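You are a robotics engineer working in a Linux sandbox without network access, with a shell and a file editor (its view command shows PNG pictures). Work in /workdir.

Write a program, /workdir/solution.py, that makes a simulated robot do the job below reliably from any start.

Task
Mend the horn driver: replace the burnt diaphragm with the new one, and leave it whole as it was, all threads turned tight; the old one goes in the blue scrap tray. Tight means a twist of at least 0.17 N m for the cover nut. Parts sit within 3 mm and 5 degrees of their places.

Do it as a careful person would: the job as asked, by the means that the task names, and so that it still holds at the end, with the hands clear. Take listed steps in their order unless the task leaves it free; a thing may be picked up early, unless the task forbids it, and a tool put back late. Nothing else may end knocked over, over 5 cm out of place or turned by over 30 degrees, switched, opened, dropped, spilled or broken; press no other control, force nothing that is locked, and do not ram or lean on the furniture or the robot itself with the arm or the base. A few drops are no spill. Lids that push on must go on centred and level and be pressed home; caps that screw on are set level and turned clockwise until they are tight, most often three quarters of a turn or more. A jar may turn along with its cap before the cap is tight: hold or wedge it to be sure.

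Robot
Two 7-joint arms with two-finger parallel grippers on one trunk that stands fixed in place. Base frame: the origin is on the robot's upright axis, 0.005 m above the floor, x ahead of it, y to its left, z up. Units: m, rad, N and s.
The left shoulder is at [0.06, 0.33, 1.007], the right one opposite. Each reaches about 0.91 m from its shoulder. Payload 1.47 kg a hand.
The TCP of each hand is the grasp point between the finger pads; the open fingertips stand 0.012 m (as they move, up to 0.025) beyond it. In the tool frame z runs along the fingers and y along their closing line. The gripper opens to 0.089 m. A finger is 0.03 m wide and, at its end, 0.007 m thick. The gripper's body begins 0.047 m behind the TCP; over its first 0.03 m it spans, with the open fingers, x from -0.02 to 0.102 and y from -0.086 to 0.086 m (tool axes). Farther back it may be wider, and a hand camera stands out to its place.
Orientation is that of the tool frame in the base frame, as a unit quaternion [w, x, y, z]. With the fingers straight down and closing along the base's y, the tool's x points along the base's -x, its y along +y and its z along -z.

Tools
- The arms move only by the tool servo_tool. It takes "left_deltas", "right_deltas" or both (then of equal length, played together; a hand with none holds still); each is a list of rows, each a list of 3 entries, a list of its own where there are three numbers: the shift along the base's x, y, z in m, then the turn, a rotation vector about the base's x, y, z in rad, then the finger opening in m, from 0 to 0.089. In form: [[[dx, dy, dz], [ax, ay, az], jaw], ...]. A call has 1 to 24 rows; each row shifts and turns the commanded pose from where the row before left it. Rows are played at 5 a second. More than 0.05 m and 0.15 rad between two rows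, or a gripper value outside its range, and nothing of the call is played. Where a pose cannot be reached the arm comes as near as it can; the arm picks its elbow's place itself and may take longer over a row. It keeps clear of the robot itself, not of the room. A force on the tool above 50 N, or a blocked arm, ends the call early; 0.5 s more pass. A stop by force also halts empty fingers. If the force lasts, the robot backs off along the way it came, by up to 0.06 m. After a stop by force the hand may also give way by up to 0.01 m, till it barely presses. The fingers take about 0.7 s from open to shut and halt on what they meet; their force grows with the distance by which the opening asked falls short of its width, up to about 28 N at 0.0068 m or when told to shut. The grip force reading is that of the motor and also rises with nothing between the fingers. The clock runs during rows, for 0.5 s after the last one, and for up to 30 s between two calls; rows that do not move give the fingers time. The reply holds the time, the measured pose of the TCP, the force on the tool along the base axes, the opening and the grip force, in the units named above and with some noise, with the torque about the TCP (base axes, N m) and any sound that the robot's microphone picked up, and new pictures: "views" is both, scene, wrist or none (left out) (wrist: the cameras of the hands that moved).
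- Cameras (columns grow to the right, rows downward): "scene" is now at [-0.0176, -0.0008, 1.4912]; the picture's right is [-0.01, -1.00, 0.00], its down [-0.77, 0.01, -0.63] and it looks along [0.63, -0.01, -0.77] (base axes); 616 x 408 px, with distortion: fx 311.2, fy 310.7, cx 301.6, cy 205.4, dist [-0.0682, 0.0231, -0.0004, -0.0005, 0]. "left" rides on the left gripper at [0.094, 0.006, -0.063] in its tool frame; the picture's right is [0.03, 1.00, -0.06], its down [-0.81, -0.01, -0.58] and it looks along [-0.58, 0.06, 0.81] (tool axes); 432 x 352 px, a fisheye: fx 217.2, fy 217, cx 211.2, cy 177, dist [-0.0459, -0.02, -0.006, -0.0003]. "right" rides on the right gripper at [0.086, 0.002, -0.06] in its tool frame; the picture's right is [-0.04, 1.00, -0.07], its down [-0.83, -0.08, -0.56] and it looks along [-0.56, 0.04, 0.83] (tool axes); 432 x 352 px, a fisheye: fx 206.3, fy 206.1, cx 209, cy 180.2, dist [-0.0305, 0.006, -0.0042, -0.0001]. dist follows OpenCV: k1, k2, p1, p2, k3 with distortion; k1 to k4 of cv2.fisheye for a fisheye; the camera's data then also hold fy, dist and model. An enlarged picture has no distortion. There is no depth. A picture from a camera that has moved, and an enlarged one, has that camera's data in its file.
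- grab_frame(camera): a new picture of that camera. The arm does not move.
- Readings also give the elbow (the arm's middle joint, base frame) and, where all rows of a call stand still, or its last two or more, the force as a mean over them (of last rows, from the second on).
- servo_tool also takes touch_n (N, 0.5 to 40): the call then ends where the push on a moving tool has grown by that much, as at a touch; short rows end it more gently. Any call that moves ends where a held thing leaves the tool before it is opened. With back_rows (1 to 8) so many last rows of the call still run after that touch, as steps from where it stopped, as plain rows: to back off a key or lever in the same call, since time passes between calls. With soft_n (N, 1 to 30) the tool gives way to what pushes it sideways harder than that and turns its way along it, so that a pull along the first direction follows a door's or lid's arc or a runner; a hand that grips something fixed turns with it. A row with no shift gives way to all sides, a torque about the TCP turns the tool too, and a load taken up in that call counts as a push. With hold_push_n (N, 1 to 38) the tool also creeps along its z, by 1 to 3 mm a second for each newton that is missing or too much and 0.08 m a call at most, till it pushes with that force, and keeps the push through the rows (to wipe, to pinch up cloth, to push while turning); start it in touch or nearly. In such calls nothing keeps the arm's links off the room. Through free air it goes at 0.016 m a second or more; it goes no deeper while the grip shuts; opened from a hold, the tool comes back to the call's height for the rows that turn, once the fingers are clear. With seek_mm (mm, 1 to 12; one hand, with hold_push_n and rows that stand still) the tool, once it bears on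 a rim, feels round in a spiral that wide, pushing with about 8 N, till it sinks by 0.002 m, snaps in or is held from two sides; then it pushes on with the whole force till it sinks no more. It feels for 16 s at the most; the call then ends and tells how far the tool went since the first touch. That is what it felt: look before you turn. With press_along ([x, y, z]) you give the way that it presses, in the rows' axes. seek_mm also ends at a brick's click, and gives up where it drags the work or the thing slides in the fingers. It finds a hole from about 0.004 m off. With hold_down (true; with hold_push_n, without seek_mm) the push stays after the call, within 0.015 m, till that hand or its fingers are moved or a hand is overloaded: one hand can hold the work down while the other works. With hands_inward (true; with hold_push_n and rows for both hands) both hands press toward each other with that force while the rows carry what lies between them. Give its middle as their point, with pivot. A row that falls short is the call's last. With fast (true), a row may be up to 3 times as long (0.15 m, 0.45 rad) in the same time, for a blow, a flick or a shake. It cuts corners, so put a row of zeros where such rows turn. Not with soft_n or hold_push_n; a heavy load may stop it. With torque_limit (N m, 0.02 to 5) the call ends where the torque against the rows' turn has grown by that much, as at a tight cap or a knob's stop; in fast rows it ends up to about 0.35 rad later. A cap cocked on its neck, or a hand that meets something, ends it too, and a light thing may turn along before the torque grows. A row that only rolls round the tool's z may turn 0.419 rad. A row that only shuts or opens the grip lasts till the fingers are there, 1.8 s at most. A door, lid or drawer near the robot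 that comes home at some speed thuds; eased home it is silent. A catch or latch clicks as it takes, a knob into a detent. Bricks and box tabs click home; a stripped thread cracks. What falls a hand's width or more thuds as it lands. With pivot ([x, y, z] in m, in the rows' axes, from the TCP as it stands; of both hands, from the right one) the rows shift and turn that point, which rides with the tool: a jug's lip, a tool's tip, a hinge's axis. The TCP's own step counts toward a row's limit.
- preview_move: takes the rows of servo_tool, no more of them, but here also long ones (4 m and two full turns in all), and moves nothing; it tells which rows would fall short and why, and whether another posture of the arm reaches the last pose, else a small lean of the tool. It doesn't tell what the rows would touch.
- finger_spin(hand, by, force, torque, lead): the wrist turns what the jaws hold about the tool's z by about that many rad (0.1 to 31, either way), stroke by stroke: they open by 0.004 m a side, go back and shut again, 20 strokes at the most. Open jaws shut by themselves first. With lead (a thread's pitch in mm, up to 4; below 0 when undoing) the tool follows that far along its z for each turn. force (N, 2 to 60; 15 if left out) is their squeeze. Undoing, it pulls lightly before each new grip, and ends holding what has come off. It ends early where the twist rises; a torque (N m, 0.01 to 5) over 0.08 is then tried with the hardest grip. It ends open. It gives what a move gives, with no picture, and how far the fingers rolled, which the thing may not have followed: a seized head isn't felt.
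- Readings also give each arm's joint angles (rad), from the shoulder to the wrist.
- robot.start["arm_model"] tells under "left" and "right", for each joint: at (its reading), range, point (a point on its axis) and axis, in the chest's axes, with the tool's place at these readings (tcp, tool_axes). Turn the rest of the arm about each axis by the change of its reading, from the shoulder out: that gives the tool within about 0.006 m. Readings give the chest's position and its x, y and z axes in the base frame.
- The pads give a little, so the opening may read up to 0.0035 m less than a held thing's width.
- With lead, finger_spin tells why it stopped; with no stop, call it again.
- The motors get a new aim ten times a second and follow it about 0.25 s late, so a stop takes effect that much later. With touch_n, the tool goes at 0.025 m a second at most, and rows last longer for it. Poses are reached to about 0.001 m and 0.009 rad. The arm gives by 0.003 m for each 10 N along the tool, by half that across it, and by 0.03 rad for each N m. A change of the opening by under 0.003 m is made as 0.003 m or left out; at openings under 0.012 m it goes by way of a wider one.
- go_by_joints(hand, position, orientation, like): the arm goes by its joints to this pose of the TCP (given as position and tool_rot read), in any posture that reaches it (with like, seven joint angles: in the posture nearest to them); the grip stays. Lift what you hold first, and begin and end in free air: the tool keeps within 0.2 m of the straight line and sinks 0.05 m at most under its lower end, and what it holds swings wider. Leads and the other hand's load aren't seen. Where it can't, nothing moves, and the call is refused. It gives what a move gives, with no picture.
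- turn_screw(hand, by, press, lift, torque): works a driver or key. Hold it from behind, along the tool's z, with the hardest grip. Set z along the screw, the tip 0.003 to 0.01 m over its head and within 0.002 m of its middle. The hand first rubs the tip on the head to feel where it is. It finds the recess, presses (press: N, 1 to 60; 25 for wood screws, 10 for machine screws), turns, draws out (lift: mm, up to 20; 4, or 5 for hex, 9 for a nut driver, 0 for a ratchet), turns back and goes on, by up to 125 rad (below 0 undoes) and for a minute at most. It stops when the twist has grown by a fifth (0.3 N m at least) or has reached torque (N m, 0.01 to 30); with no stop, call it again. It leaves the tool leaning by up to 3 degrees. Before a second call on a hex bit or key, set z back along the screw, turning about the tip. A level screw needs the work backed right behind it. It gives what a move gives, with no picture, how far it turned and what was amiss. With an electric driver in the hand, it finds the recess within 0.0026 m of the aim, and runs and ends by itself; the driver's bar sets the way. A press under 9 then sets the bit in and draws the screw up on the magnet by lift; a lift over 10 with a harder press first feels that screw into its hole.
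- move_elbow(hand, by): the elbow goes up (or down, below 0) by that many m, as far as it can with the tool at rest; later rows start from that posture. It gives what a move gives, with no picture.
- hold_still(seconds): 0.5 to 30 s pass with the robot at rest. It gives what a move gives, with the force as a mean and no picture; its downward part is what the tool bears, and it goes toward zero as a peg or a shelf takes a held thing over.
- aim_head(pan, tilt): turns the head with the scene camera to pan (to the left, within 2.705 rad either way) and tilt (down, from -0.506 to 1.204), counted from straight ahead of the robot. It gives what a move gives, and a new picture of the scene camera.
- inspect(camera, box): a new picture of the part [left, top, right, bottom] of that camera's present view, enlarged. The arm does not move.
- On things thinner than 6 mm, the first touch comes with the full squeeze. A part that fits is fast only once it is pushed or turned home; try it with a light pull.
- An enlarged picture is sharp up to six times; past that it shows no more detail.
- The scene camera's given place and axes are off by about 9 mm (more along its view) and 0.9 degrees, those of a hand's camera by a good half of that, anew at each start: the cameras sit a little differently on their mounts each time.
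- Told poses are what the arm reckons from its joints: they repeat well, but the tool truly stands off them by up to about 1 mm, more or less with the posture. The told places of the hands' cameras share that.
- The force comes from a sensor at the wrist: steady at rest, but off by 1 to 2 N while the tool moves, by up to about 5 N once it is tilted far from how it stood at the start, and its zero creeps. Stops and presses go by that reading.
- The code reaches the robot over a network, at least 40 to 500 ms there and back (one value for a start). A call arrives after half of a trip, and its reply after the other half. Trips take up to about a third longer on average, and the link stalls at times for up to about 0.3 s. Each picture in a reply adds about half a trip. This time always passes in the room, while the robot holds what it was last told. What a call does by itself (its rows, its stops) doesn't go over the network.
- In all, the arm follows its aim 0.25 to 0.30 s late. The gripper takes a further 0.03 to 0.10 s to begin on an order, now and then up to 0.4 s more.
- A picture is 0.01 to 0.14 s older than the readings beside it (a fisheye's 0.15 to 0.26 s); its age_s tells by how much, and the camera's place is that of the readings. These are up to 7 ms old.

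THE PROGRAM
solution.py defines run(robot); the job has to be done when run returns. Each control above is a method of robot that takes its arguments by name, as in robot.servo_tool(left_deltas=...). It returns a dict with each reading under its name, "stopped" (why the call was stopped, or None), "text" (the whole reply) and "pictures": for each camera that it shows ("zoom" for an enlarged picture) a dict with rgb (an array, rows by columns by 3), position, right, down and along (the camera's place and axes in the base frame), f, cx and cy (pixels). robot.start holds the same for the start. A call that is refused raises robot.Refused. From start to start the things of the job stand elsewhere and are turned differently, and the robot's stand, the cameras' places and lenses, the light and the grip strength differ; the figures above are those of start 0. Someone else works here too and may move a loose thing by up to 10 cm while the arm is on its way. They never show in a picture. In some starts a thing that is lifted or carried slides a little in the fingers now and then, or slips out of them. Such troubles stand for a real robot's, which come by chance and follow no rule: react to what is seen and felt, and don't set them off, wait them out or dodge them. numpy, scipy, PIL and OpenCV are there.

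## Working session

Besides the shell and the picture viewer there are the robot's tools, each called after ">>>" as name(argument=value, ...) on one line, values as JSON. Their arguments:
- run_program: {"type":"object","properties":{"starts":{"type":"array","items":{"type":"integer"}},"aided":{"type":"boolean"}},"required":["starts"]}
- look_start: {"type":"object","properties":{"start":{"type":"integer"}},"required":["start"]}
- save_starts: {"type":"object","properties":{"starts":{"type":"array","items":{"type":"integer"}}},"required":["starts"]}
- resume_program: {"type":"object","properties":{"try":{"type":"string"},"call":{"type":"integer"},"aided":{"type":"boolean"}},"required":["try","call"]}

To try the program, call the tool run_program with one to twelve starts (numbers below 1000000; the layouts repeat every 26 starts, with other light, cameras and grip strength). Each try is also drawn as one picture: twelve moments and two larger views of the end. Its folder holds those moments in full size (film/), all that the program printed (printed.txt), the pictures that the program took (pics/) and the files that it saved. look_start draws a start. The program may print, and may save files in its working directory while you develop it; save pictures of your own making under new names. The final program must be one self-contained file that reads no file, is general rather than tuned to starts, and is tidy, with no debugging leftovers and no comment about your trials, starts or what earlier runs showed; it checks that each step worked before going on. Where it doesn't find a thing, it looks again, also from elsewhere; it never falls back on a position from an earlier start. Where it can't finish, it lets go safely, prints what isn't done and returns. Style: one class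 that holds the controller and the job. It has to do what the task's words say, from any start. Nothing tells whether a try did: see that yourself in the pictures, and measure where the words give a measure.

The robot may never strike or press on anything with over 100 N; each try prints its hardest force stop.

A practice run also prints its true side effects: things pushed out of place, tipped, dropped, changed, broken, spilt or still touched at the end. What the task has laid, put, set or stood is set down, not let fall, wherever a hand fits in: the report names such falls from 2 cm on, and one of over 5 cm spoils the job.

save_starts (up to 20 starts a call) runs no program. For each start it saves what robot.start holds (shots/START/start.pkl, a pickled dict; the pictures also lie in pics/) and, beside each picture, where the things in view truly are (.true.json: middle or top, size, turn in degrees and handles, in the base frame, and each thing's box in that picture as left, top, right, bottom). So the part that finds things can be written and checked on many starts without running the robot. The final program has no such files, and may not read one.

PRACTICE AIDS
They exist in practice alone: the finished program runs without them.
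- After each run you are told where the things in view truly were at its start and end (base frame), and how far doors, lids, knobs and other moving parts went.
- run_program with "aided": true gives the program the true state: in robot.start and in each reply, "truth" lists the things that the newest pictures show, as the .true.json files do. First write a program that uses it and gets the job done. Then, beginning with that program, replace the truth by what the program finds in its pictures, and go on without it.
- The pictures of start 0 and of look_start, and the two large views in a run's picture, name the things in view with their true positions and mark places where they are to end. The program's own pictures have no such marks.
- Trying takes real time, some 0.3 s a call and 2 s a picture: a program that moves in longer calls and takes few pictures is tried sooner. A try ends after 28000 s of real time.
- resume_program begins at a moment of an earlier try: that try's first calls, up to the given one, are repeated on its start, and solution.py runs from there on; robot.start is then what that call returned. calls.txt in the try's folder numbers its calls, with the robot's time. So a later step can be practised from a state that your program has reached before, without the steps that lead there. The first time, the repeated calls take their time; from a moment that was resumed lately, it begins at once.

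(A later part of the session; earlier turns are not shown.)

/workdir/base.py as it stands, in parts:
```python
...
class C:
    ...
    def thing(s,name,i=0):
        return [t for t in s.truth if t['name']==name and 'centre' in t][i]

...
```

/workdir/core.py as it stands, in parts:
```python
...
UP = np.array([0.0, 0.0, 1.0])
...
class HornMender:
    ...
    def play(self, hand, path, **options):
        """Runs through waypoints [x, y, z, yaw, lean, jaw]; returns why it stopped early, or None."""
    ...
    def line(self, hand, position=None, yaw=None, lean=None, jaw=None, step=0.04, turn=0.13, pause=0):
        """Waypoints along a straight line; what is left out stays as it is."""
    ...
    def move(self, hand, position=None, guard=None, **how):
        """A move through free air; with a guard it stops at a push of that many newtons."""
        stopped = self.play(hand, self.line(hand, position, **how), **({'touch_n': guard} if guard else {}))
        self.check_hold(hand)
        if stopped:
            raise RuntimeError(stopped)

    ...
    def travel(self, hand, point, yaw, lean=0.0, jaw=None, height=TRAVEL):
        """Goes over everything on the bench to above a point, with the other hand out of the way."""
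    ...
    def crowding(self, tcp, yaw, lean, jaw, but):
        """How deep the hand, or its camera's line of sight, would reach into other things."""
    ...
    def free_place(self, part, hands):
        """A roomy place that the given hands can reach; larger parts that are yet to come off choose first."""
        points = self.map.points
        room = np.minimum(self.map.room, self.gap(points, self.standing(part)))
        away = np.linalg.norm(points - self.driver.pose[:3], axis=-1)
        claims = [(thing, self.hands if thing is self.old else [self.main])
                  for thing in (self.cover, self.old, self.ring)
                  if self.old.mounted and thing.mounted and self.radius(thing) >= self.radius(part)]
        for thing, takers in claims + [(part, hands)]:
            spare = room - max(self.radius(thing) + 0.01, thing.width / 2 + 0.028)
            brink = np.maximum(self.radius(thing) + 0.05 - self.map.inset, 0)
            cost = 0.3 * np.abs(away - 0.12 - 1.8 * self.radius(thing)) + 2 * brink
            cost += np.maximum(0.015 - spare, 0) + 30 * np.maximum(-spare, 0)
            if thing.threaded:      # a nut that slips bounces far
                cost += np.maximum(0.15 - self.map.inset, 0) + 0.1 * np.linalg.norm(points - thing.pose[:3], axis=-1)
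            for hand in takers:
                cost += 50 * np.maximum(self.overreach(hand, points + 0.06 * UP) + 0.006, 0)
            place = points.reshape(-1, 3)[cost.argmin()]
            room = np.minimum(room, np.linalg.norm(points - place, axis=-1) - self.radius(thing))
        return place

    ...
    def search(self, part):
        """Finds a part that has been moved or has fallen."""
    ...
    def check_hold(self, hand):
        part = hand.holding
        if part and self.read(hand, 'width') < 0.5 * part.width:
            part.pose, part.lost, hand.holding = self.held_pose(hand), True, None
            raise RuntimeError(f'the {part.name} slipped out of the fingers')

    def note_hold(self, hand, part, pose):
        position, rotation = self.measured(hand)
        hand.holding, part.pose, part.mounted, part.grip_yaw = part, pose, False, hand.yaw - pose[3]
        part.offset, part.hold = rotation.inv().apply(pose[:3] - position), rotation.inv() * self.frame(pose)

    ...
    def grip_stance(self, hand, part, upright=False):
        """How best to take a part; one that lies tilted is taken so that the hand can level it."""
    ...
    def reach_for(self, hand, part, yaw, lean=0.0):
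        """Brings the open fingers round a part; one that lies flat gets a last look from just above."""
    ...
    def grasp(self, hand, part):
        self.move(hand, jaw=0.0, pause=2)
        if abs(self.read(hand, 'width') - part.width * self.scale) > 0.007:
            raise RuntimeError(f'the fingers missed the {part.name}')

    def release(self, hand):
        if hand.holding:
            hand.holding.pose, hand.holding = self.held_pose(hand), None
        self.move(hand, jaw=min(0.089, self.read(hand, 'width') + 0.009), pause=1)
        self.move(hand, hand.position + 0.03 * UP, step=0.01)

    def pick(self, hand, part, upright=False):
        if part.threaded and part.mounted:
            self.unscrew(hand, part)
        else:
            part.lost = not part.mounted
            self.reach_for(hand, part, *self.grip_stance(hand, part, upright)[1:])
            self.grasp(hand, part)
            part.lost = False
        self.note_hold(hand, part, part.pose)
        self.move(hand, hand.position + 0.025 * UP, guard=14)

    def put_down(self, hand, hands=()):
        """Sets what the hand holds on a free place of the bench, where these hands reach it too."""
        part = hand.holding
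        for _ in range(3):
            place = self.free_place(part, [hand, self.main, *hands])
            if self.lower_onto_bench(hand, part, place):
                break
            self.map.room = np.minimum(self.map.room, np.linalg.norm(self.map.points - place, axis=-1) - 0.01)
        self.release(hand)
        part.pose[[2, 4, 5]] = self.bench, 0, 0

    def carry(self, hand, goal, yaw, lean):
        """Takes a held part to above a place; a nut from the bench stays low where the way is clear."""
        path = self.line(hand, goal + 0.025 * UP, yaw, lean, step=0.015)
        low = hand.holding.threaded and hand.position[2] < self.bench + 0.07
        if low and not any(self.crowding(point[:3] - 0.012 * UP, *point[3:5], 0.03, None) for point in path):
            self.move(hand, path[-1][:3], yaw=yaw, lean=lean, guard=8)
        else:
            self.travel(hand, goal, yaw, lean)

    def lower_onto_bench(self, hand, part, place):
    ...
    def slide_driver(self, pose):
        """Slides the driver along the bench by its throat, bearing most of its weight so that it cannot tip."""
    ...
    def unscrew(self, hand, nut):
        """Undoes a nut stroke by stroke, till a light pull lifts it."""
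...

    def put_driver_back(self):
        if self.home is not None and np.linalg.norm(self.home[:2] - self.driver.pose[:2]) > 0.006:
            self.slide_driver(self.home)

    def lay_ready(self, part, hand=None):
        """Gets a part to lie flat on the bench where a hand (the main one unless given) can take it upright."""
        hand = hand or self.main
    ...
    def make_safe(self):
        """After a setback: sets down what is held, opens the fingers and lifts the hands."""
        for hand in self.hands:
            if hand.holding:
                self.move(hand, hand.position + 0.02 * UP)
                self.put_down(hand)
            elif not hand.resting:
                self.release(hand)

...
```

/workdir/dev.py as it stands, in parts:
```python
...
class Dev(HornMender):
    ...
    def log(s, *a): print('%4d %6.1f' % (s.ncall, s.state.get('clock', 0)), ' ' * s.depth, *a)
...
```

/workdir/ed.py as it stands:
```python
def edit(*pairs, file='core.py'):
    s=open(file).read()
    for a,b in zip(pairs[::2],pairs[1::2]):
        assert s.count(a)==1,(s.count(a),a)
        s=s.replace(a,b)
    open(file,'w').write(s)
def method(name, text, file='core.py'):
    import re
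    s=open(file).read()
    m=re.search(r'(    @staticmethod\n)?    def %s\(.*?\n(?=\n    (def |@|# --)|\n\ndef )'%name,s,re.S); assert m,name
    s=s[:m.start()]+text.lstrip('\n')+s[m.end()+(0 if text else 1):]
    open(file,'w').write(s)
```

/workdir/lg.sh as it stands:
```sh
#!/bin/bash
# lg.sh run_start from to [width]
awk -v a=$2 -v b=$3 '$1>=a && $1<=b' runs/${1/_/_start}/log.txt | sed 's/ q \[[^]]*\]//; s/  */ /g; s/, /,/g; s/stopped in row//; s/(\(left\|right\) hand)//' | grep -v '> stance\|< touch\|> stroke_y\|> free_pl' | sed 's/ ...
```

>>> run_program(starts=[33,34,36,38,52,53,54,55,56,57,58,59], aided=true)

```text
start 33: the program ran to its end; ended at 885 s after 411 calls; force stops 0; side effects: none; picture: runs/028_start33/film.png
truly, at the start (base frame, m): horn driver magnet middle [0.673, 0.178, 0.791], turned -140.0 degrees; new diaphragm middle [0.614, -0.095, 0.759], turned -84.0 degrees; throat cover middle [0.673, 0.179, 0.825], turned -140.0 degrees; cover nut middle [0.707, 0.138, 0.827], turned -110.0 degrees; cover nut middle [0.691, 0.227, 0.826], turned -140.0 degrees; cover nut middle [0.622, 0.169, 0.827], turned 167.0 degrees; blue scrap tray top [0.747, 0.019, 0.756], turned 108.0 degrees; blue scrap tray middle [0.747, 0.019, 0.763], turned 108.0 degrees; green capacitor middle [0.799, -0.104, 0.762], turned -130.0 degrees; black capacitor middle [0.806, -0.064, 0.764], turned -106.0 degrees
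truly, at the end (base frame, m): horn driver magnet middle [0.673, 0.178, 0.791], turned -142.0 degrees; new diaphragm middle [0.673, 0.178, 0.804], turned -113.0 degrees; spacer ring middle [0.674, 0.177, 0.809], turned -138.0 degrees; throat cover middle [0.672, 0.178, 0.825], turned -142.0 degrees; cover nut middle [0.705, 0.137, 0.826], turned 47.0 degrees; cover nut middle [0.692, 0.227, 0.826], turned 91.0 degrees; cover nut middle [0.621, 0.171, 0.826], turned 59.0 degrees; burnt diaphragm middle [0.747, 0.018, 0.763], turned -88.0 degrees; blue scrap tray top [0.747, 0.02, 0.756], turned 108.0 degrees
truly, parts that move: supply volts knob turns from -135 (shut) to 135 (open) degrees: -135 at the start, -135 to -135 on the way, -135 at the end; supply power switch turns from -11 (shut) to 11 (open) degrees: -11 at the start, -11 to -11 on the way, -11 at the end
The horn driver is mended.

start 34: the program ran to its end; ended at 1363 s after 517 calls; force stops 0; side effects: none; picture: runs/028_start34/film.png
truly, at the start (base frame, m): horn driver magnet middle [0.694, 0.128, 0.8], turned -36.0 degrees; new diaphragm middle [0.621, -0.083, 0.768], turned -44.0 degrees; throat cover middle [0.694, 0.128, 0.834], turned -36.0 degrees; cover nut middle [0.724, 0.171, 0.836], turned 66.0 degrees; cover nut middle [0.642, 0.134, 0.836], turned -36.0 degrees; cover nut middle [0.716, 0.081, 0.836], turned 57.0 degrees; blue scrap tray top [0.74, -0.114, 0.765], turned -89.0 degrees; blue scrap tray middle [0.74, -0.114, 0.772], turned -89.0 degrees
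truly, at the end (base frame, m): horn driver magnet middle [0.693, 0.128, 0.8], turned -35.0 degrees; new diaphragm middle [0.694, 0.128, 0.813], turned -80.0 degrees; throat cover middle [0.693, 0.127, 0.834], turned -36.0 degrees; cover nut middle [0.724, 0.171, 0.836], turned 136.0 degrees; cover nut middle [0.641, 0.133, 0.836], turned 133.0 degrees; cover nut middle [0.715, 0.081, 0.836], turned 111.0 degrees; burnt diaphragm middle [0.741, -0.114, 0.772], turned -82.0 degrees; blue scrap tray top [0.74, -0.114, 0.765], turned -89.0 degrees
truly, parts that move: supply volts knob turns from -135 (shut) to 135 (open) degrees: -135 at the start, -135 to -135 on the way, -135 at the end; supply power switch turns from -11 (shut) to 11 (open) degrees: -11 at the start, -11 to -11 on the way, -11 at the end
399 1071.3 pick ('the nut 2 is not where it was')
The horn driver is mended.

start 36: the program ran to its end; ended at 1040 s after 524 calls; force stops 0; side effects: none; picture: runs/028_start36/film.png
truly, at the start (base frame, m): horn driver magnet middle [0.711, 0.058, 0.792], turned -96.0 degrees; new diaphragm middle [0.627, -0.153, 0.761], turned -9.0 degrees; throat cover middle [0.711, 0.058, 0.826], turned -96.0 degrees; cover nut middle [0.763, 0.052, 0.828], turned -4.0 degrees; cover nut middle [0.69, 0.105, 0.828], turned -35.0 degrees; cover nut middle [0.68, 0.016, 0.827], turned -96.0 degrees; blue scrap tray top [0.59, -0.293, 0.757], turned -66.0 degrees; blue scrap tray middle [0.59, -0.293, 0.764], turned -66.0 degrees; brown capacitor middle [0.722, -0.284, 0.769], turned -111.0 degrees; green capacitor middle [0.712, -0.351, 0.763], turned -48.0 degrees
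truly, at the end (base frame, m): horn driver magnet middle [0.71, 0.059, 0.792], turned -95.0 degrees; new diaphragm middle [0.711, 0.058, 0.805], turned -106.0 degrees; throat cover middle [0.71, 0.059, 0.826], turned -95.0 degrees; cover nut middle [0.762, 0.055, 0.827], turned 28.0 degrees; cover nut middle [0.688, 0.106, 0.827], turned -157.0 degrees; cover nut middle [0.681, 0.016, 0.827], turned 20.0 degrees; burnt diaphragm middle [0.59, -0.293, 0.764], turned 140.0 degrees; blue scrap tray top [0.59, -0.293, 0.757], turned -66.0 degrees
truly, parts that move: supply power switch turns from -11 (shut) to 11 (open) degrees: -11 at the start, -11 to -11 on the way, -11 at the end; supply volts knob turns from -135 (shut) to 135 (open) degrees: -135 at the start, -135 to -135 on the way, -135 at the end
The horn driver is mended.

start 38: the program ran to its end; ended at 927 s after 446 calls; force stops 0; side effects: none; picture: runs/028_start38/film.png
truly, at the start (base frame, m): horn driver magnet middle [0.602, 0.329, 0.806], turned -124.0 degrees; new diaphragm middle [0.633, 0.128, 0.774], turned -37.0 degrees; throat cover middle [0.602, 0.329, 0.84], turned -124.0 degrees; cover nut middle [0.646, 0.3, 0.841], turned -124.0 degrees; cover nut middle [0.606, 0.381, 0.841], turned -124.0 degrees; cover nut middle [0.555, 0.306, 0.842], turned 30.0 degrees; blue scrap tray top [0.743, 0.032, 0.771], turned 136.0 degrees; steel dish middle [0.761, 0.503, 0.785], turned -23.0 degrees
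truly, at the end (base frame, m): horn driver magnet middle [0.602, 0.33, 0.806], turned -124.0 degrees; new diaphragm middle [0.602, 0.331, 0.819], turned -48.0 degrees; spacer ring middle [0.603, 0.331, 0.824], turned -124.0 degrees; throat cover middle [0.602, 0.331, 0.84], turned -124.0 degrees; cover nut middle [0.645, 0.301, 0.841], turned -177.0 degrees; cover nut middle [0.605, 0.382, 0.841], turned 48.0 degrees; cover nut middle [0.555, 0.307, 0.841], turned 64.0 degrees; burnt diaphragm middle [0.741, 0.032, 0.778], turned -74.0 degrees; blue scrap tray top [0.743, 0.032, 0.771], turned 136.0 degrees
truly, parts that move: supply volts knob turns from -135 (shut) to 135 (open) degrees: -135 at the start, -135 to -135 on the way, -135 at the end; supply power switch turns from -11 (shut) to 11 (open) degrees: -11 at the start, -11 to -11 on the way, -11 at the end
The horn driver is mended.

start 52: the program ran to its end; ended at 993 s after 442 calls; force stops 0; side effects: none; picture: runs/028_start52/film.png
truly, at the start (base frame, m): horn driver magnet middle [0.604, 0.22, 0.794], turned -137.0 degrees; new diaphragm middle [0.635, 0.013, 0.762], turned -174.0 degrees; throat cover middle [0.603, 0.22, 0.827], turned -137.0 degrees; cover nut middle [0.639, 0.182, 0.829], turned -137.0 degrees; cover nut middle [0.619, 0.269, 0.829], turned -137.0 degrees; cover nut middle [0.553, 0.208, 0.829], turned -34.0 degrees; blue scrap tray top [0.648, -0.153, 0.759], turned -106.0 degrees; steel dish middle [0.753, 0.267, 0.771], turned -36.0 degrees; spirit bottle cap middle [0.812, 0.396, 0.885], turned -111.0 degrees; blue scrap tray middle [0.648, -0.153, 0.767], turned -106.0 degrees; cleaning spirit bottle middle [0.812, 0.396, 0.822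], turned -111.0 degrees; blue memory stick middle [0.767, 0.157, 0.759], turned -18.0 degrees
truly, at the end (base frame, m): horn driver magnet middle [0.604, 0.22, 0.794], turned -137.0 degrees; new diaphragm middle [0.605, 0.22, 0.806], turned 178.0 degrees; spacer ring middle [0.604, 0.22, 0.811], turned -123.0 degrees; throat cover middle [0.605, 0.22, 0.827], turned -137.0 degrees; cover nut middle [0.639, 0.182, 0.829], turned -158.0 degrees; cover nut middle [0.619, 0.27, 0.829], turned 22.0 degrees; cover nut middle [0.554, 0.209, 0.829], turned 112.0 degrees; burnt diaphragm middle [0.646, -0.149, 0.766], turned -121.0 degrees; blue scrap tray top [0.648, -0.153, 0.759], turned -106.0 degrees
truly, parts that move: supply volts knob turns from -135 (shut) to 135 (open) degrees: -135 at the start, -135 to -135 on the way, -135 at the end; supply power switch turns from -11 (shut) to 11 (open) degrees: -11 at the start, -11 to -11 on the way, -11 at the end
The horn driver is mended.

start 53: the program ran to its end; ended at 1246 s after 498 calls; force stops 0; side effects: none; picture: runs/028_start53/film.png
truly, at the start (base frame, m): horn driver magnet middle [0.718, 0.341, 0.791], turned -91.0 degrees; new diaphragm middle [0.756, 0.23, 0.76], turned 172.0 degrees; throat cover middle [0.717, 0.341, 0.825], turned -91.0 degrees; cover nut middle [0.77, 0.341, 0.827], turned -91.0 degrees; cover nut middle [0.692, 0.387, 0.827], turned -91.0 degrees; cover nut middle [0.691, 0.297, 0.827], turned 77.0 degrees; blue scrap tray top [0.78, 0.077, 0.757], turned -84.0 degrees; blue scrap tray middle [0.78, 0.077, 0.764], turned -84.0 degrees
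truly, at the end (base frame, m): horn driver magnet middle [0.717, 0.343, 0.791], turned -94.0 degrees; new diaphragm middle [0.717, 0.343, 0.804], turned -127.0 degrees; spacer ring middle [0.718, 0.343, 0.809], turned -94.0 degrees; throat cover middle [0.717, 0.343, 0.825], turned -94.0 degrees; cover nut middle [0.77, 0.339, 0.827], turned 131.0 degrees; cover nut middle [0.694, 0.39, 0.827], turned -47.0 degrees; cover nut middle [0.688, 0.299, 0.827], turned 122.0 degrees; burnt diaphragm middle [0.78, 0.079, 0.764], turned -113.0 degrees; blue scrap tray top [0.78, 0.077, 0.757], turned -84.0 degrees
truly, parts that move: supply volts knob turns from -135 (shut) to 135 (open) degrees: -135 at the start, -135 to -135 on the way, -135 at the end; supply power switch turns from -11 (shut) to 11 (open) degrees: -11 at the start, -11 to -11 on the way, -11 at the end
The horn driver is mended.

start 54: the program ran to its end; ended at 931 s after 434 calls; force stops 0; side effects: none; picture: runs/028_start54/film.png
truly, at the start (base frame, m): horn driver magnet middle [0.648, 0.218, 0.792], turned -121.0 degrees; new diaphragm middle [0.598, 0.066, 0.762], turned 151.0 degrees; throat cover middle [0.647, 0.218, 0.825], turned -121.0 degrees; cover nut middle [0.691, 0.191, 0.827], turned -121.0 degrees; cover nut middle [0.649, 0.268, 0.827], turned -121.0 degrees; cover nut middle [0.603, 0.193, 0.827], turned -121.0 degrees; blue scrap tray top [0.661, -0.077, 0.759], turned -64.0 degrees; blue scrap tray middle [0.661, -0.077, 0.765], turned -64.0 degrees; brown capacitor middle [0.774, -0.037, 0.771], turned -111.0 degrees; black capacitor middle [0.797, -0.101, 0.768], turned -27.0 degrees
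truly, at the end (base frame, m): horn driver magnet middle [0.648, 0.217, 0.792], turned -122.0 degrees; new diaphragm middle [0.648, 0.217, 0.805], turned 158.0 degrees; spacer ring middle [0.648, 0.217, 0.81], turned -122.0 degrees; throat cover middle [0.648, 0.217, 0.825], turned -122.0 degrees; cover nut middle [0.69, 0.19, 0.827], turned -67.0 degrees; cover nut middle [0.65, 0.267, 0.827], turned 104.0 degrees; cover nut middle [0.603, 0.194, 0.827], turned -72.0 degrees; burnt diaphragm middle [0.661, -0.078, 0.766], turned -78.0 degrees; blue scrap tray top [0.661, -0.077, 0.759], turned -64.0 degrees
truly, parts that move: supply volts knob turns from -135 (shut) to 135 (open) degrees: -135 at the start, -135 to -135 on the way, -135 at the end; supply power switch turns from -11 (shut) to 11 (open) degrees: -11 at the start, -11 to -11 on the way, -11 at the end
The horn driver is mended.

start 55: the program ran to its end; ended at 1057 s after 441 calls; force stops 0; side effects: none; picture: runs/028_start55/film.png
truly, at the start (base frame, m): horn driver magnet middle [0.605, 0.109, 0.794], turned -84.0 degrees; new diaphragm middle [0.602, -0.171, 0.763], turned 151.0 degrees; throat cover middle [0.605, 0.109, 0.828], turned -84.0 degrees; cover nut middle [0.657, 0.114, 0.829], turned -84.0 degrees; cover nut middle [0.575, 0.151, 0.831], turned 3.0 degrees; cover nut middle [0.584, 0.061, 0.83], turned -110.0 degrees; blue scrap tray top [0.706, -0.103, 0.759], turned -155.0 degrees
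truly, at the end (base frame, m): horn driver magnet middle [0.606, 0.109, 0.794], turned -84.0 degrees; new diaphragm middle [0.606, 0.109, 0.807], turned -62.0 degrees; spacer ring middle [0.606, 0.109, 0.812], turned -84.0 degrees; throat cover middle [0.606, 0.109, 0.828], turned -84.0 degrees; cover nut middle [0.658, 0.114, 0.829], turned 50.0 degrees; cover nut middle [0.576, 0.151, 0.829], turned -62.0 degrees; cover nut middle [0.585, 0.062, 0.829], turned 42.0 degrees; burnt diaphragm middle [0.706, -0.101, 0.766], turned -139.0 degrees; blue scrap tray top [0.706, -0.103, 0.759], turned -155.0 degrees
truly, parts that move: supply volts knob turns from -135 (shut) to 135 (open) degrees: -135 at the start, -135 to -135 on the way, -135 at the end; supply power switch turns from -11 (shut) to 11 (open) degrees: -11 at the start, -11 to -11 on the way, -11 at the end; red iron switch turns from -11 (shut) to 11 (open) degrees: -11 at the start, -11 to -11 on the way, -11 at the end
187 491.1 pick ('the new diaphragm is not where it was')
The horn driver is mended.

start 56: the program ran to its end; ended at 1221 s after 473 calls; force stops 0; side effects: none; picture: runs/028_start56/film.png
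truly, at the start (base frame, m): horn driver magnet middle [0.652, 0.104, 0.809], turned -103.0 degrees; new diaphragm middle [0.58, 0.022, 0.777], turned -4.0 degrees; throat cover middle [0.651, 0.104, 0.844], turned -103.0 degrees; cover nut middle [0.704, 0.092, 0.847], turned 139.0 degrees; cover nut middle [0.636, 0.155, 0.847], turned 138.0 degrees; cover nut middle [0.615, 0.064, 0.846], turned -103.0 degrees; blue scrap tray top [0.718, -0.094, 0.773], turned -98.0 degrees
truly, at the end (base frame, m): horn driver magnet middle [0.651, 0.104, 0.809], turned -103.0 degrees; new diaphragm middle [0.651, 0.104, 0.823], turned -33.0 degrees; throat cover middle [0.65, 0.103, 0.844], turned -103.0 degrees; cover nut middle [0.703, 0.091, 0.846], turned -64.0 degrees; cover nut middle [0.635, 0.155, 0.846], turned 67.0 degrees; cover nut middle [0.614, 0.065, 0.846], turned 5.0 degrees; burnt diaphragm middle [0.718, -0.093, 0.781], turned 21.0 degrees; blue scrap tray top [0.718, -0.094, 0.773], turned -98.0 degrees
truly, parts that move: supply volts knob turns from -135 (shut) to 135 (open) degrees: -135 at the start, -135 to -135 on the way, -135 at the end; supply power switch turns from -11 (shut) to 11 (open) degrees: -11 at the start, -11 to -11 on the way, -11 at the end
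194 540.9 pick ('the burnt diaphragm is not where it was')
The horn driver is mended.

start 57: the program ran to its end; ended at 1161 s after 509 calls; force stops 0; side effects: none; picture: runs/028_start57/film.png
truly, at the start (base frame, m): horn driver magnet middle [0.659, 0.04, 0.798], turned -78.0 degrees; new diaphragm middle [0.645, -0.096, 0.767], turned 175.0 degrees; throat cover middle [0.659, 0.04, 0.832], turned -78.0 degrees; cover nut middle [0.709, 0.051, 0.834], turned 94.0 degrees; cover nut middle [0.624, 0.078, 0.835], turned 158.0 degrees; cover nut middle [0.643, -0.009, 0.833], turned 19.0 degrees; blue scrap tray top [0.61, -0.234, 0.764], turned -82.0 degrees; blue scrap tray middle [0.61, -0.234, 0.771], turned -82.0 degrees
truly, at the end (base frame, m): horn driver magnet middle [0.66, 0.039, 0.798], turned -78.0 degrees; new diaphragm middle [0.66, 0.039, 0.811], turned 38.0 degrees; spacer ring middle [0.66, 0.039, 0.816], turned -18.0 degrees; throat cover middle [0.659, 0.039, 0.832], turned -78.0 degrees; cover nut middle [0.71, 0.05, 0.833], turned -4.0 degrees; cover nut middle [0.625, 0.077, 0.833], turned 135.0 degrees; cover nut middle [0.644, -0.01, 0.833], turned -33.0 degrees; burnt diaphragm middle [0.609, -0.231, 0.771], turned -113.0 degrees; blue scrap tray top [0.61, -0.234, 0.764], turned -82.0 degrees; black key fob middle [0.566, -0.809, 0.764], turned -135.0 degrees; black motorbike key middle [0.445, -0.872, 0.763], turned -165.0 degrees
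truly, parts that move: supply volts knob turns from -135 (shut) to 135 (open) degrees: -135 at the start, -135 to -135 on the way, -135 at the end; supply power switch turns from -11 (shut) to 11 (open) degrees: -11 at the start, -11 to -11 on the way, -11 at the end
201 505.2 pick ('the new diaphragm is not where it was')
The horn driver is mended.

start 58: the program ran to its end; ended at 928 s after 422 calls; force stops 0; side effects: none; picture: runs/028_start58/film.png
truly, at the start (base frame, m): horn driver magnet middle [0.657, 0.377, 0.793], turned -88.0 degrees; new diaphragm middle [0.63, 0.176, 0.762], turned -56.0 degrees; throat cover middle [0.657, 0.377, 0.826], turned -88.0 degrees; cover nut middle [0.708, 0.379, 0.828], turned 56.0 degrees; cover nut middle [0.63, 0.421, 0.827], turned -88.0 degrees; cover nut middle [0.633, 0.332, 0.828], turned 115.0 degrees; blue scrap tray top [0.756, 0.069, 0.759], turned -93.0 degrees; blue scrap tray middle [0.756, 0.069, 0.766], turned -93.0 degrees; brown capacitor middle [0.806, 0.168, 0.77], turned -41.0 degrees
truly, at the end (base frame, m): horn driver magnet middle [0.657, 0.377, 0.793], turned -89.0 degrees; new diaphragm middle [0.657, 0.377, 0.805], turned -35.0 degrees; spacer ring middle [0.657, 0.377, 0.81], turned -82.0 degrees; throat cover middle [0.658, 0.377, 0.826], turned -89.0 degrees; cover nut middle [0.708, 0.378, 0.827], turned 37.0 degrees; cover nut middle [0.631, 0.421, 0.827], turned 40.0 degrees; cover nut middle [0.633, 0.333, 0.827], turned -93.0 degrees; burnt diaphragm middle [0.756, 0.069, 0.766], turned -123.0 degrees; blue scrap tray top [0.756, 0.069, 0.759], turned -93.0 degrees
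truly, parts that move: supply volts knob turns from -135 (shut) to 135 (open) degrees: -135 at the start, -135 to -135 on the way, -135 at the end; supply power switch turns from -11 (shut) to 11 (open) degrees: -11 at the start, -11 to -11 on the way, -11 at the end
The horn driver is mended.

start 59: the program ran to its end; ended at 840 s after 404 calls; force stops 0; side effects: none; picture: runs/028_start59/film.png
truly, at the start (base frame, m): horn driver magnet middle [0.673, 0.178, 0.791], turned -140.0 degrees; new diaphragm middle [0.614, -0.095, 0.759], turned -84.0 degrees; throat cover middle [0.673, 0.179, 0.825], turned -140.0 degrees; cover nut middle [0.707, 0.138, 0.827], turned -110.0 degrees; cover nut middle [0.691, 0.227, 0.826], turned -140.0 degrees; cover nut middle [0.622, 0.169, 0.827], turned 167.0 degrees; blue scrap tray top [0.747, 0.019, 0.756], turned 108.0 degrees
truly, at the end (base frame, m): horn driver magnet middle [0.67, 0.179, 0.791], turned -141.0 degrees; new diaphragm middle [0.671, 0.18, 0.804], turned -111.0 degrees; spacer ring middle [0.67, 0.179, 0.809], turned -111.0 degrees; throat cover middle [0.67, 0.18, 0.825], turned -140.0 degrees; cover nut middle [0.703, 0.139, 0.826], turned -146.0 degrees; cover nut middle [0.689, 0.228, 0.826], turned 81.0 degrees; cover nut middle [0.619, 0.171, 0.826], turned 3.0 degrees; burnt diaphragm middle [0.746, 0.02, 0.763], turned -88.0 degrees; blue scrap tray top [0.747, 0.02, 0.756], turned 108.0 degrees
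truly, parts that move: supply volts knob turns from -135 (shut) to 135 (open) degrees: -135 at the start, -135 to -135 on the way, -135 at the end; supply power switch turns from -11 (shut) to 11 (open) degrees: -11 at the start, -11 to -11 on the way, -11 at the end
131 330.2 pick ("stopped in row 1 (left hand): the force on the tool changed by as much as
The horn driver is mended.
```

```bash
cd /workdir; awk '$1>=122 && $1<=142' runs/028_start59/log.txt | sed 's/ q \[[^]]*\]//; s/  */ /g; s/, /,/g' | grep -v stance | cut -c1-130; for k in 34 55 56 57; do grep -A40 "SETBACK" runs/028_start$k/log.txt | grep -E "fit#" | head -2 | sed 's/  */ /g' | cut -c1-130; grep -B2 SETBACK runs/028_start$k/log.txt | grep " \. " | tail -1 | cut -c1-70; done; cat > tq.py <<'EOF'
import sys,re,glob,numpy as np
for f in sorted(glob.glob('runs/%s_start*/log.txt'%sys.argv[1])):
    out=[];cur=None;last=0
    for l in open(f):
        m=re.search(r' M \[.*?,.*?,(.*?)\]',l)
        if '> tighten' in l: cur=[]; idle=last
        elif '< tighten' in l: out.append('%.2f/%d%s'%(max(cur)-idle,len(cur),'' if 'True' in l else '!')); cur=None
        elif m:
            last=float(m[1])
            if cur is not None: cur.append(last)
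    print(f.split('/')[1],*out)
EOF
python3 tq.py 028; grep -n "slipped" -B1 runs/027_start3[34]/log.txt | cut -c1-90; grep -n "1024\.\| 558\." runs/027_start34/calls.txt runs/027_start33/calls.txt | cut -c1-120; ls runs/027_start3[34]/s0[24]*
```

```text
 122 315.4 . l 3 {} [0.6302,0.056,0.8923] F [0.1,-0.6,0.2] M [0.08,0.0,0.02] w 0.03 0.1 
 123 317.1 . l 5 {} [0.6493,0.1607,0.9117] F [0.1,-0.6,0.1] M [0.08,0.01,0.01] w 0.0888 0.1 
 124 317.1 fit#33 check_driver magnet (0,1,3) [ 0.6731 0.1777 0.7517 -0.8841 0. 0. ] score 0.77 err [ 0.1 -0.3 -0.3] tilt 0
 124 317.1 > pick left cover
 125 321.5 . l 14 {} [0.6729,0.1779,0.8915] F [0.2,-0.7,0.2] M [0.11,0.02,0.01] w 0.0448 0.1 
 126 323.4 . l 3 {'touch_n': 6} [0.6726,0.1779,0.87] F [0.1,-0.9,0.5] M [0.12,0.01,0.0] w 0.0448 0.0 
 127 323.4 fit#34 sight cover (0,1) [ 0.6734 0.1782 0.8121 -0.8841 0. 0. ] score 0.60 err [ 0.4 -0.8 0.1] tilt 0
 128 324.9 . l 3 {} [0.6727,0.1779,0.8701] F [0.1,-0.7,0.6] M [0.1,0.0,0.01] w 0.0448 0.2 
 129 327.5 . l 10 {'touch_n': 6} [0.6728,0.1775,0.8462] F [0.0,-0.6,0.4] M [0.09,0.0,0.0] w 0.0448 0.0 
 130 328.9 . l 3 {} [0.6729,0.1775,0.8464] F [-0.1,-0.4,0.9] M [0.03,0.05,0.01] w 0.0336 27.7 
 131 330.2 . l 1 {'touch_n': 14} [0.6725,0.1779,0.8452] F [1.0,-0.7,-2.0] M [0.08,0.08,0.02] w 0.0336 28.3 stopped in row 1 (left 
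 131 330.2 SETBACK pick RuntimeError("stopped in row 1 (left hand): the force on the tool changed by as much as was asked; the com
 131 330.2 > make_safe
 132 331.1 . l 1 {} [0.6718,0.1769,0.8667] F [0.0,-0.7,-2.1] M [0.1,0.02,0.0] w 0.0336 28.2 
 132 331.1 > put_down left
 132 331.1 > free_place cover 
 132 331.1 < free_place [0.685 0.41 0.7517]
 133 332.1 . l 1 {} [0.6728,0.1773,0.8937] F [0.5,-0.9,-1.3] M [0.12,0.05,0.02] w 0.0336 27.6 
 134 334.3 . l 8 {} [0.6849,0.4103,0.8938] F [0.1,-1.1,-1.9] M [0.16,0.0,0.02] w 0.0336 28.2 
 135 338.6 . l 3 {'touch_n': 4.0} [0.6843,0.4102,0.8001] F [-0.4,-0.7,-1.5] M [0.1,-0.07,0.01] w 0.0336 28.7 
 135 338.6 > touch_down left 0.7862
 136 342.4 . l 20 {'touch_n': 3.0} [0.6847,0.4101,0.787] F [-0.1,-1.0,-1.5] M [0.14,-0.01,0.01] w 0.0336 28.0 stopped in row 16 (l
 136 342.4 < touch_down 0.0008150401757417436
 137 343.6 . l 2 {} [0.6848,0.4101,0.787] F [-0.3,-0.8,0.4] M [0.12,-0.05,0.02] w 0.0431 0.2 
 138 345.0 . l 4 {} [0.6839,0.4101,0.8173] F [0.0,-0.5,0.1] M [0.07,-0.01,0.01] w 0.0431 0.1 
 138 345.0 ===== take off spacer ring
 138 345.0 > check_driver left
 139 346.1 . l 2 {} [0.6846,0.4097,0.8915] F [-0.3,-0.5,0.7] M [0.08,-0.04,0.01] w 0.0431 0.1 
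 140 348.4 . l 8 {} [0.6536,0.2009,0.9122] F [-0.1,-0.8,0.0] M [0.11,-0.02,0.01] w 0.0885 0.1 
 141 348.4 fit#35 check_driver magnet (0,1,3) [ 0.6705 0.1792 0.7517 -0.8776 0. 0. ] score 0.81 err [ 0.5 0.2 -0.3] tilt 0
 141 348.4 > pick left spacer ring
 142 350.7 . l 3 {} [0.6702,0.1788,0.8912] F [-0.2,-0.6,-0.1] M [0.09,-0.03,0.01] w 0.0644 0.1 
 404 1081.2 fit#94 search nut 2 (0, 1) [0.6656 0.2944 0.7607 0.9553 0. 0. ] score 0.96 err [ 0.6 0.4 -0.3] tilt 0
 408 1099.0 fit#95 examine nut 2 (0, 1, 2, 4, 5) [ 0.666 0.2944 0.762 0.9553 0.021 -0.0138] score 0.83 err [1. 0.4 1. ] tilt 0
 398 1071.3   . l 5 {'touch_n': 6} [0.63, 0.2478, 0.8113] F [-0.5, -0.
 192 497.4 fit#43 search new diaphragm (0, 1) [ 0.5922 -0.0889 0.7545 0. 0. 0. ] score 0.95 err [ 0.2 0.1 -1.5] tilt 0
 196 504.1 fit#44 examine new diaphragm (0, 1, 2, 4, 5) [ 0.5918 -0.089 0.755 0. 0.0116 -0.0013] score 0.71 err [-0.2 -0. -1. ] ti
 186  491.1   . l 5 {'touch_n': 6} [0.5973, -0.171, 0.7972] F [0.0, -0
 202 558.0 fit#48 search burnt diaphragm (0, 1) [ 0.572 -0.2039 0.7688 -0.2461 0. 0. ] score 0.70 err [-1. 0.1 -0.2] tilt 0
 206 566.2 fit#49 examine burnt diaphragm (0, 1, 2, 4, 5) [ 0.5725 -0.2047 0.7698 -0.2461 0.003 -0.0095] score 0.58 err [-0.5 -0.7
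 193  540.9   . r 5 {'touch_n': 6} [0.5705, -0.1499, 0.8095] F [0.3, -
 206 512.1 fit#46 search new diaphragm (0, 1) [ 0.6968 -0.1597 0.7588 0. 0. 0. ] score 0.92 err [-0.2 2.3 -1.2] tilt 0
 210 519.2 fit#47 examine new diaphragm (0, 1, 2, 4, 5) [ 0.6964 -0.1608 0.7589 0. -0.0081 -0.0086] score 0.75 err [-0.6 1.2 -1.1]
 200  505.2   . l 5 {'touch_n': 6} [0.6426, -0.0947, 0.8004] F [0.2, 0
028_start33 0.30/7 0.35/11 0.35/3
028_start34 0.32/9 0.29/8 0.29/17
028_start36 0.28/14 0.28/17 0.28/15
028_start38 0.30/13 0.30/17 0.32/6
028_start52 0.33/19 0.27/7 0.27/5
028_start53 0.29/16 0.30/17 0.30/18
028_start54 0.31/20 0.29/7 0.31/3
028_start55 0.29/5 0.27/15 0.31/5
028_start56 0.35/16 0.28/3 0.28/4
028_start57 0.30/27 0.32/5 0.30/17
028_start58 0.27/3 0.30/22 0.28/17
028_start59 0.32/13 0.30/15 0.29/7
runs/027_start33/log.txt-538- 258  558.2   . l 3 {} [0.6162, 0.0761, 0.892] F [-0.3, 0.1, 
runs/027_start33/log.txt:539: 258  558.2   SETBACK lower_onto_seat RuntimeError('the nut 1
runs/027_start33/log.txt:540:tighten nut 1: the nut 1 slipped out of the fingers
--
runs/027_start33/log.txt-587- 273  595.2   NOTE ['heard: thud']
runs/027_start33/log.txt:588: 273  595.2   SETBACK put_down RuntimeError('the nut 1 slippe
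runs/027_start33/log.txt:589:tighten nut 1: the nut 1 slipped out of the fingers
--
runs/027_start34/log.txt-798- 425 1024.2   . l 3 {} [0.5993, 0.2009, 0.9011] F [-0.4, -0.1
runs/027_start34/log.txt:799: 425 1024.2   SETBACK lower_onto_seat RuntimeError('the nut 2
runs/027_start34/log.txt:800:tighten nut 2: the nut 2 slipped out of the fingers
runs/027_start34/calls.txt:208:208 558.4 s servo_tool
runs/027_start34/calls.txt:425:425 1024.2 s servo_tool
runs/027_start33/calls.txt:258:258 558.2 s servo_tool
runs/027_start33/s0223.pkl
runs/027_start33/s0248.pkl
runs/027_start33/s0470.pkl
runs/027_start33/s0472.pkl
runs/027_start33/s0474.pkl
runs/027_start34/s0252.pkl
runs/027_start34/s0281.pkl
runs/027_start34/s0414.pkl
```

```bash
cd /workdir; cat > p19.py <<'EOF'
from ed import *
method('pick','''
    def pick(self, hand, part, upright=False):
        """Takes a part and lifts it clear; one that binds is pulled at again, and then let go where it was."""
        mounted = part.mounted
        if part.threaded and mounted:
            self.unscrew(hand, part)
        else:
            part.lost = not mounted
            self.reach_for(hand, part, *self.grip_stance(hand, part, upright)[1:])
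            self.grasp(hand, part)
            part.lost = False
        self.note_hold(hand, part, part.pose)
        origin = hand.position
        for _ in range(3):
            binds = self.play(hand, self.line(hand, origin + 0.025 * UP, step=0.005), touch_n=14)
            self.check_hold(hand)
            if not binds:
                return
        self.play(hand, self.line(hand, origin, step=0.002), touch_n=14)
        self.release(hand)
        part.mounted, part.lost = mounted, not mounted
        raise RuntimeError(f'the {part.name} does not come free')
''')
method('put_driver_back','''
    def put_driver_back(self):
        for _ in range(2):
            if self.home is not None and (np.abs(self.home - self.driver.pose)[[0, 1, 3]] > [0.002, 0.002, 0.04]).any():
                self.slide_driver(self.home)
''')
edit("self.move(hand, hand.position + 0.02 * UP)\n","self.play(hand, self.line(hand, hand.position + 0.02 * UP, step=0.004), touch_n=18)\n                self.check_hold(hand)\n")
EOF
python3 p19.py; cat core.py dev.py > solution.py; echo "RESUME=('027_start33/s0248.pkl','tighten nut 1','s.follow_readings(s.main); s.main.lean = 0.0; s.main.jaw = 0.01; s.nuts[0].lost = True')" >> solution.py
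```

```text
(no output)
```

>>> resume_program(try="027_start33", call=258, aided=true)

```text
start 33: the program ran to its end; ended at 1117 s after 182 calls; force stops 0; side effects: hd nut0 on the floor; picture: runs/029_start33/film.png
truly, at the start (base frame, m): horn driver magnet middle [0.673, 0.178, 0.791], turned -140.0 degrees; new diaphragm middle [0.614, -0.095, 0.759], turned -84.0 degrees; throat cover middle [0.673, 0.179, 0.825], turned -140.0 degrees; cover nut middle [0.707, 0.138, 0.827], turned -110.0 degrees; cover nut middle [0.691, 0.227, 0.826], turned -140.0 degrees; cover nut middle [0.622, 0.169, 0.827], turned 167.0 degrees; blue scrap tray top [0.747, 0.019, 0.756], turned 108.0 degrees; blue scrap tray middle [0.747, 0.019, 0.763], turned 108.0 degrees; green capacitor middle [0.799, -0.104, 0.762], turned -130.0 degrees; black capacitor middle [0.806, -0.064, 0.764], turned -106.0 degrees
truly, at the end (base frame, m): horn driver magnet middle [0.673, 0.178, 0.791], turned -140.0 degrees; new diaphragm middle [0.674, 0.179, 0.804], turned -117.0 degrees; throat cover middle [0.674, 0.179, 0.825], turned -140.0 degrees; cover nut middle [-0.065, -0.917, 0.002], turned -48.0 degrees; cover nut middle [0.76, 0.3, 0.76], turned 42.0 degrees; cover nut middle [0.606, 0.284, 0.76], turned 77.0 degrees; burnt diaphragm middle [0.747, 0.02, 0.763], turned -87.0 degrees; blue scrap tray top [0.747, 0.02, 0.756], turned 108.0 degrees
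truly, parts that move: supply volts knob turns from -135 (shut) to 135 (open) degrees: -135 at the start, -135 to -135 on the way, -135 at the end; supply power switch turns from -11 (shut) to 11 (open) degrees: -11 at the start, -11 to -11 on the way, -11 at the end; test fan turns from 0 (shut) to 360 (open) degrees: 0 at the start, 0 to 0 on the way, 0 at the end; red iron switch turns from -11 (shut) to 11 (open) degrees: -11 at the start, -11 to -11 on the way, -11 at the end
13 600.8 put_down ('the nut 1 slipped out of the fingers')
38 636.2 search ('the nut 1 was not found')
62 711.6 search ('the nut 1 was not found')
86 787.4 search ('the nut 1 was not found')
110 861.2 search ('the nut 1 was not found')
134 937.0 search ('the nut 1 was not found')
158 1011.3 search ('the nut 1 was not found')
182 1085.3 search ('the nut 1 was not found')
Not done: tighten nut 1, tighten nut 2, tighten nut 3, put the driver back in its place, see that the burnt diaphragm is
```

```bash
cd /workdir; ./lg.sh 029_33 5 16 140; for r in 017_1 017_4 027_29 027_30 027_33 027_34 027_37; do grep -B9 "SETBACK.*slipped" runs/${r/_/_start}/log.txt | grep -E " \. [lr] " | tail -2 | sed 's/ q \[[^]]*\]//; s/  */ /g; s/, /,/g; s/ M \[[^]]*\]//' | cut -c1-100; done
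```

```text
 5 573.8 . l 16 {} [0.551,0.0813,0.9019] F [-0.1,0.2,-0.3] w 0.0889 0.1 
 6 573.8 fit#2 examine nut 1 (0,1,2,4,5) [ 0.5685 0.0855 0.7677 0.6994 3.1727 -0.1276] score 0.62 err [-0.5 0.5 15.7] tilt 180
 6 573.8 < examine [ 0.5685 0.0855 0.7677 0.6994 3.1727 -0.1276]
 6 573.8 < stance ((0.10849245008087376),(-0.825605095584883),(1.0))
 6 573.8 < stance ((0.1147746557023685),(-0.04020693218743454),(1.0))
 6 573.8 > pick left nut 1
 6 573.8 < stance ((0.10849245008087376),(-0.825605095584883),(1.0))
 7 586.9 . l 21 {} [0.5609,0.0941,0.892] F [-0.4,-0.6,0.6] w 0.0328 0.0 
 8 591.6 . l 5 {'touch_n': 6} [0.5609,0.0941,0.8013] F [-0.4,-0.7,0.6] w 0.0328 0.1 
 9 592.9 . l 3 {} [0.5609,0.094,0.8013] F [-0.3,-0.7,0.6] w 0.0328 0.1 
 10 595.6 . l 10 {'touch_n': 6} [0.5614,0.0946,0.7799] F [-0.2,-0.8,0.7] w 0.0328 0.2 
 11 597.4 . l 3 {} [0.5613,0.0943,0.78] F [-0.2,-0.8,0.6] w 0.0211 27.4 
 12 599.2 . l 6 {'touch_n': 14} [0.5612,0.0939,0.8049] F [-0.1,-0.8,0.1] w 0.0211 27.6 
 12 599.2 > put_down left 
 12 599.2 < free_place [0.705 0.33 0.7519]
 12 599.2 < stance ((0.11918674365408331),(1.268790006808312),(-0.35))
 13 600.8 . l 3 {} [0.5605,0.0947,0.8922] F [-0.2,-0.6,0.5] w 0.0 21.7  3 : the held thing left the tool; the comman
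 13 600.8 NOTE ['heard: thud']
 13 600.8 SETBACK put_down RuntimeError('the nut 1 slipped out of the fingers')
 13 600.8 > make_safe
 14 601.9 . l 2 {} [0.5606,0.0946,0.8922] F [-0.2,-0.6,0.4] w 0.0101 0.2 
 14 601.9 NOTE ['heard: thud,thud,thud,thud']
 15 603.4 . l 4 {} [0.5606,0.0946,0.9222] F [-0.2,-0.7,0.6] w 0.0101 0.1 
 15 603.4 NOTE ['heard: thud']
 15 603.4 > search nut 1
 16 606.4 . l 11 {} [0.5858,0.0771,0.992] F [-0.3,0.2,-0.2] w 0.0885 0.1 
 462 1098.9 . l 1 {'touch_n': 14} [0.7558,0.3404,0.8509] F [2.0,-1.4,-4.4] w 0.0213 27.6 stopped in 
 463 1100.8 . l 1 {} [0.7558,0.3414,0.8712] F [0.1,0.0,-0.8] w 0.0 22.6 stopped in row 1 (left hand)
 405 895.1 . l 1 {'touch_n': 14} [0.5651,0.3525,0.8074] F [-0.8,-1.0,-0.3] w 0.0195 27.6 
 406 896.4 . l 3 {} [0.5646,0.3523,0.8944] F [-1.0,-0.9,0.1] w 0.0 22.9 stopped in row 3 (left hand)
 130 322.6 . l 1 {} [0.6516,0.1043,0.9099] F [-0.2,0.2,0.9] w 0.0 3.0 stopped in row 1 (left hand): 
 258 558.2 . l 3 {} [0.6162,0.0761,0.892] F [-0.3,0.1,-0.1] w 0.0 22.3 stopped in row 3 (left hand):
 273 595.2 . l 3 {} [0.5615,0.0943,0.8925] F [-0.3,-0.7,0.7] w 0.0 21.7 stopped in row 3 (left hand)
 424 1022.5 . l 1 {'touch_n': 14} [0.5998,0.201,0.8146] F [-0.6,0.0,-1.3] w 0.0211 28.5 
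 425 1024.2 . l 3 {} [0.5993,0.2009,0.9011] F [-0.4,-0.1,-0.9] w 0.0 22.4 stopped in row 3 (left han
 190 470.4 . l 2 {} [0.6274,0.2597,0.9043] F [-0.3,0.1,-1.1] w 0.0533 27.8 
 191 472.8 . l 14 {} [0.5869,0.0419,0.9039] F [-0.1,0.5,-0.2] w 0.0 22.6 stopped in row 9 (left hand
```

```bash
cd /workdir; cat > p20.py <<'EOF'
from ed import *
edit("""                cost += np.maximum(0.15 - self.map.inset, 0) + 0.1 * np.linalg.norm(points - thing.pose[:3], axis=-1)
""","""                way = np.linalg.norm(points - thing.pose[:3], axis=-1)
                cost += np.maximum(0.15 - self.map.inset, 0) + (0.6 if thing.pose[2] < self.bench + 0.03 else 0.1) * way
""")
method('carry','''
    def carry(self, hand, goal, yaw, lean):
        """Takes a held part to above a place; a nut from the bench stays low where the way is clear."""
        if hand.holding.threaded and hand.position[2] < self.bench + 0.07:
            path = self.line(hand, goal + 0.03 * UP, yaw, lean, step=0.015)
            if max(self.crowding(point[:3] - 0.008 * UP, *point[3:5], 0.025, None) for point in path) == 0:
                return self.move(hand, path[-1][:3], yaw=yaw, lean=lean, guard=8)
        return self.travel(hand, goal, yaw, lean)
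''')
EOF
python3 p20.py; cat core.py dev.py > solution.py; echo "RESUME=('027_start33/s0248.pkl','tighten nut 1','s.follow_readings(s.main); s.main.lean = 0.0; s.main.jaw = 0.01; s.nuts[0].lost = True'); STOP_AFTER='tighten nut 2'" >> solution.py
```

```text
(no output)
```

>>> resume_program(try="027_start33", call=258, aided=true)

```text
start 33: the program ran to its end; ended at 805 s after 90 calls; force stops 0; side effects: none; picture: runs/030_start33/film.png
truly, at the start (base frame, m): horn driver magnet middle [0.673, 0.178, 0.791], turned -140.0 degrees; new diaphragm middle [0.614, -0.095, 0.759], turned -84.0 degrees; throat cover middle [0.673, 0.179, 0.825], turned -140.0 degrees; cover nut middle [0.707, 0.138, 0.827], turned -110.0 degrees; cover nut middle [0.691, 0.227, 0.826], turned -140.0 degrees; cover nut middle [0.622, 0.169, 0.827], turned 167.0 degrees; blue scrap tray top [0.747, 0.019, 0.756], turned 108.0 degrees; blue scrap tray middle [0.747, 0.019, 0.763], turned 108.0 degrees; green capacitor middle [0.799, -0.104, 0.762], turned -130.0 degrees; black capacitor middle [0.806, -0.064, 0.764], turned -106.0 degrees
truly, at the end (base frame, m): horn driver magnet middle [0.673, 0.178, 0.791], turned -140.0 degrees; throat cover middle [0.674, 0.179, 0.825], turned -140.0 degrees; cover nut middle [0.707, 0.138, 0.826], turned -30.0 degrees; cover nut middle [0.76, 0.3, 0.76], turned 42.0 degrees; cover nut middle [0.606, 0.284, 0.76], turned 77.0 degrees; burnt diaphragm middle [0.747, 0.02, 0.763], turned -87.0 degrees; blue scrap tray top [0.747, 0.02, 0.756], turned 108.0 degrees
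truly, parts that move: test fan turns from 0 (shut) to 360 (open) degrees: 0 at the start, 0 to 0 on the way, 0 at the end; red iron switch turns from -11 (shut) to 11 (open) degrees: -11 at the start, -11 to -11 on the way, -11 at the end
Not done: tighten nut 2, tighten nut 3, put the driver back in its place, see that the burnt diaphragm is still in the t
```

```bash
cd /workdir; ./lg.sh 030_33 12 90 125 | grep -E "fit#|free_p|'touch_n': 8|SETB|NOTE|> put"
```

```text
 12 598.1 > put_down left 
 12 598.1 < free_place [0.635 0.045 0.7519]
 21 618.4 fit#3 search nut 1 (0,1) [ 0.6361 0.0507 0.7519 -4.5614 0. 0. ] score 0.59 err [2.1 0.7 3.9] tilt 90
 25 631.2 fit#4 examine nut 1 (0,1,2,4,5) [ 0.6354 0.0425 0.7611 -4.5614 -1.5069 -0.3699] score 0.56 err [ 1.4 -7.5 13.1] til
 32 660.9 > put_down left 
 32 660.9 < free_place [0.64 0.04 0.7519]
 33 664.6 . l 15 {'touch_n': 8} [0.6329,0.0336,0.8082] F [0.1,-0.1,-0.2] w 0.0218 26.9 
 40 677.1 fit#5 search nut 1 (0,1) [ 0.6388 0.0371 0.7519 -5.9562 0. 0. ] score 0.90 err [-0.2 0.1 -0.1] tilt 0
 44 690.0 fit#6 examine nut 1 (0,1,2,4,5) [ 0.6382 0.0366 0.7526 -5.9562 -0.0165 0.007 ] score 0.80 err [-0.8 -0.4 0.6] tilt 
 46 699.3 fit#7 check_driver magnet (0,1,3) [ 0.6739 0.179 0.7519 -0.8649 0. 0. ] score 0.71 err [ 0.9 1. -0.1] tilt 0
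 49 707.2 fit#8 sight nut 1 (0,1) [ 0.6386 0.0371 0.7519 -5.9562 0. 0. ] score 0.75 err [-0.4 0.1 -0.1] tilt 0
 58 727.2 fit#9 sight_held nut 1 (0,1,2,4,5) [0.7081 0.1401 0.8368 4.7789 0.0116 0.0022] score 0.77 err [ 0.1 0.1 -0.2] tilt 
 58 727.2 fit#10 sight_held nut 1 (0,1) [0.708 0.1402 0.837 4.7789 0. 0. ] score 0.75 err [-0. 0.2 -0. ] tilt 0
 86 797.7 fit#11 fasten nut 1 (0,1,2) [ 0.7071 0.1379 0.8175 -0.8649 0. 0. ] score 0.80 err [ 0.1 -0.1 -0.5] tilt 0
```

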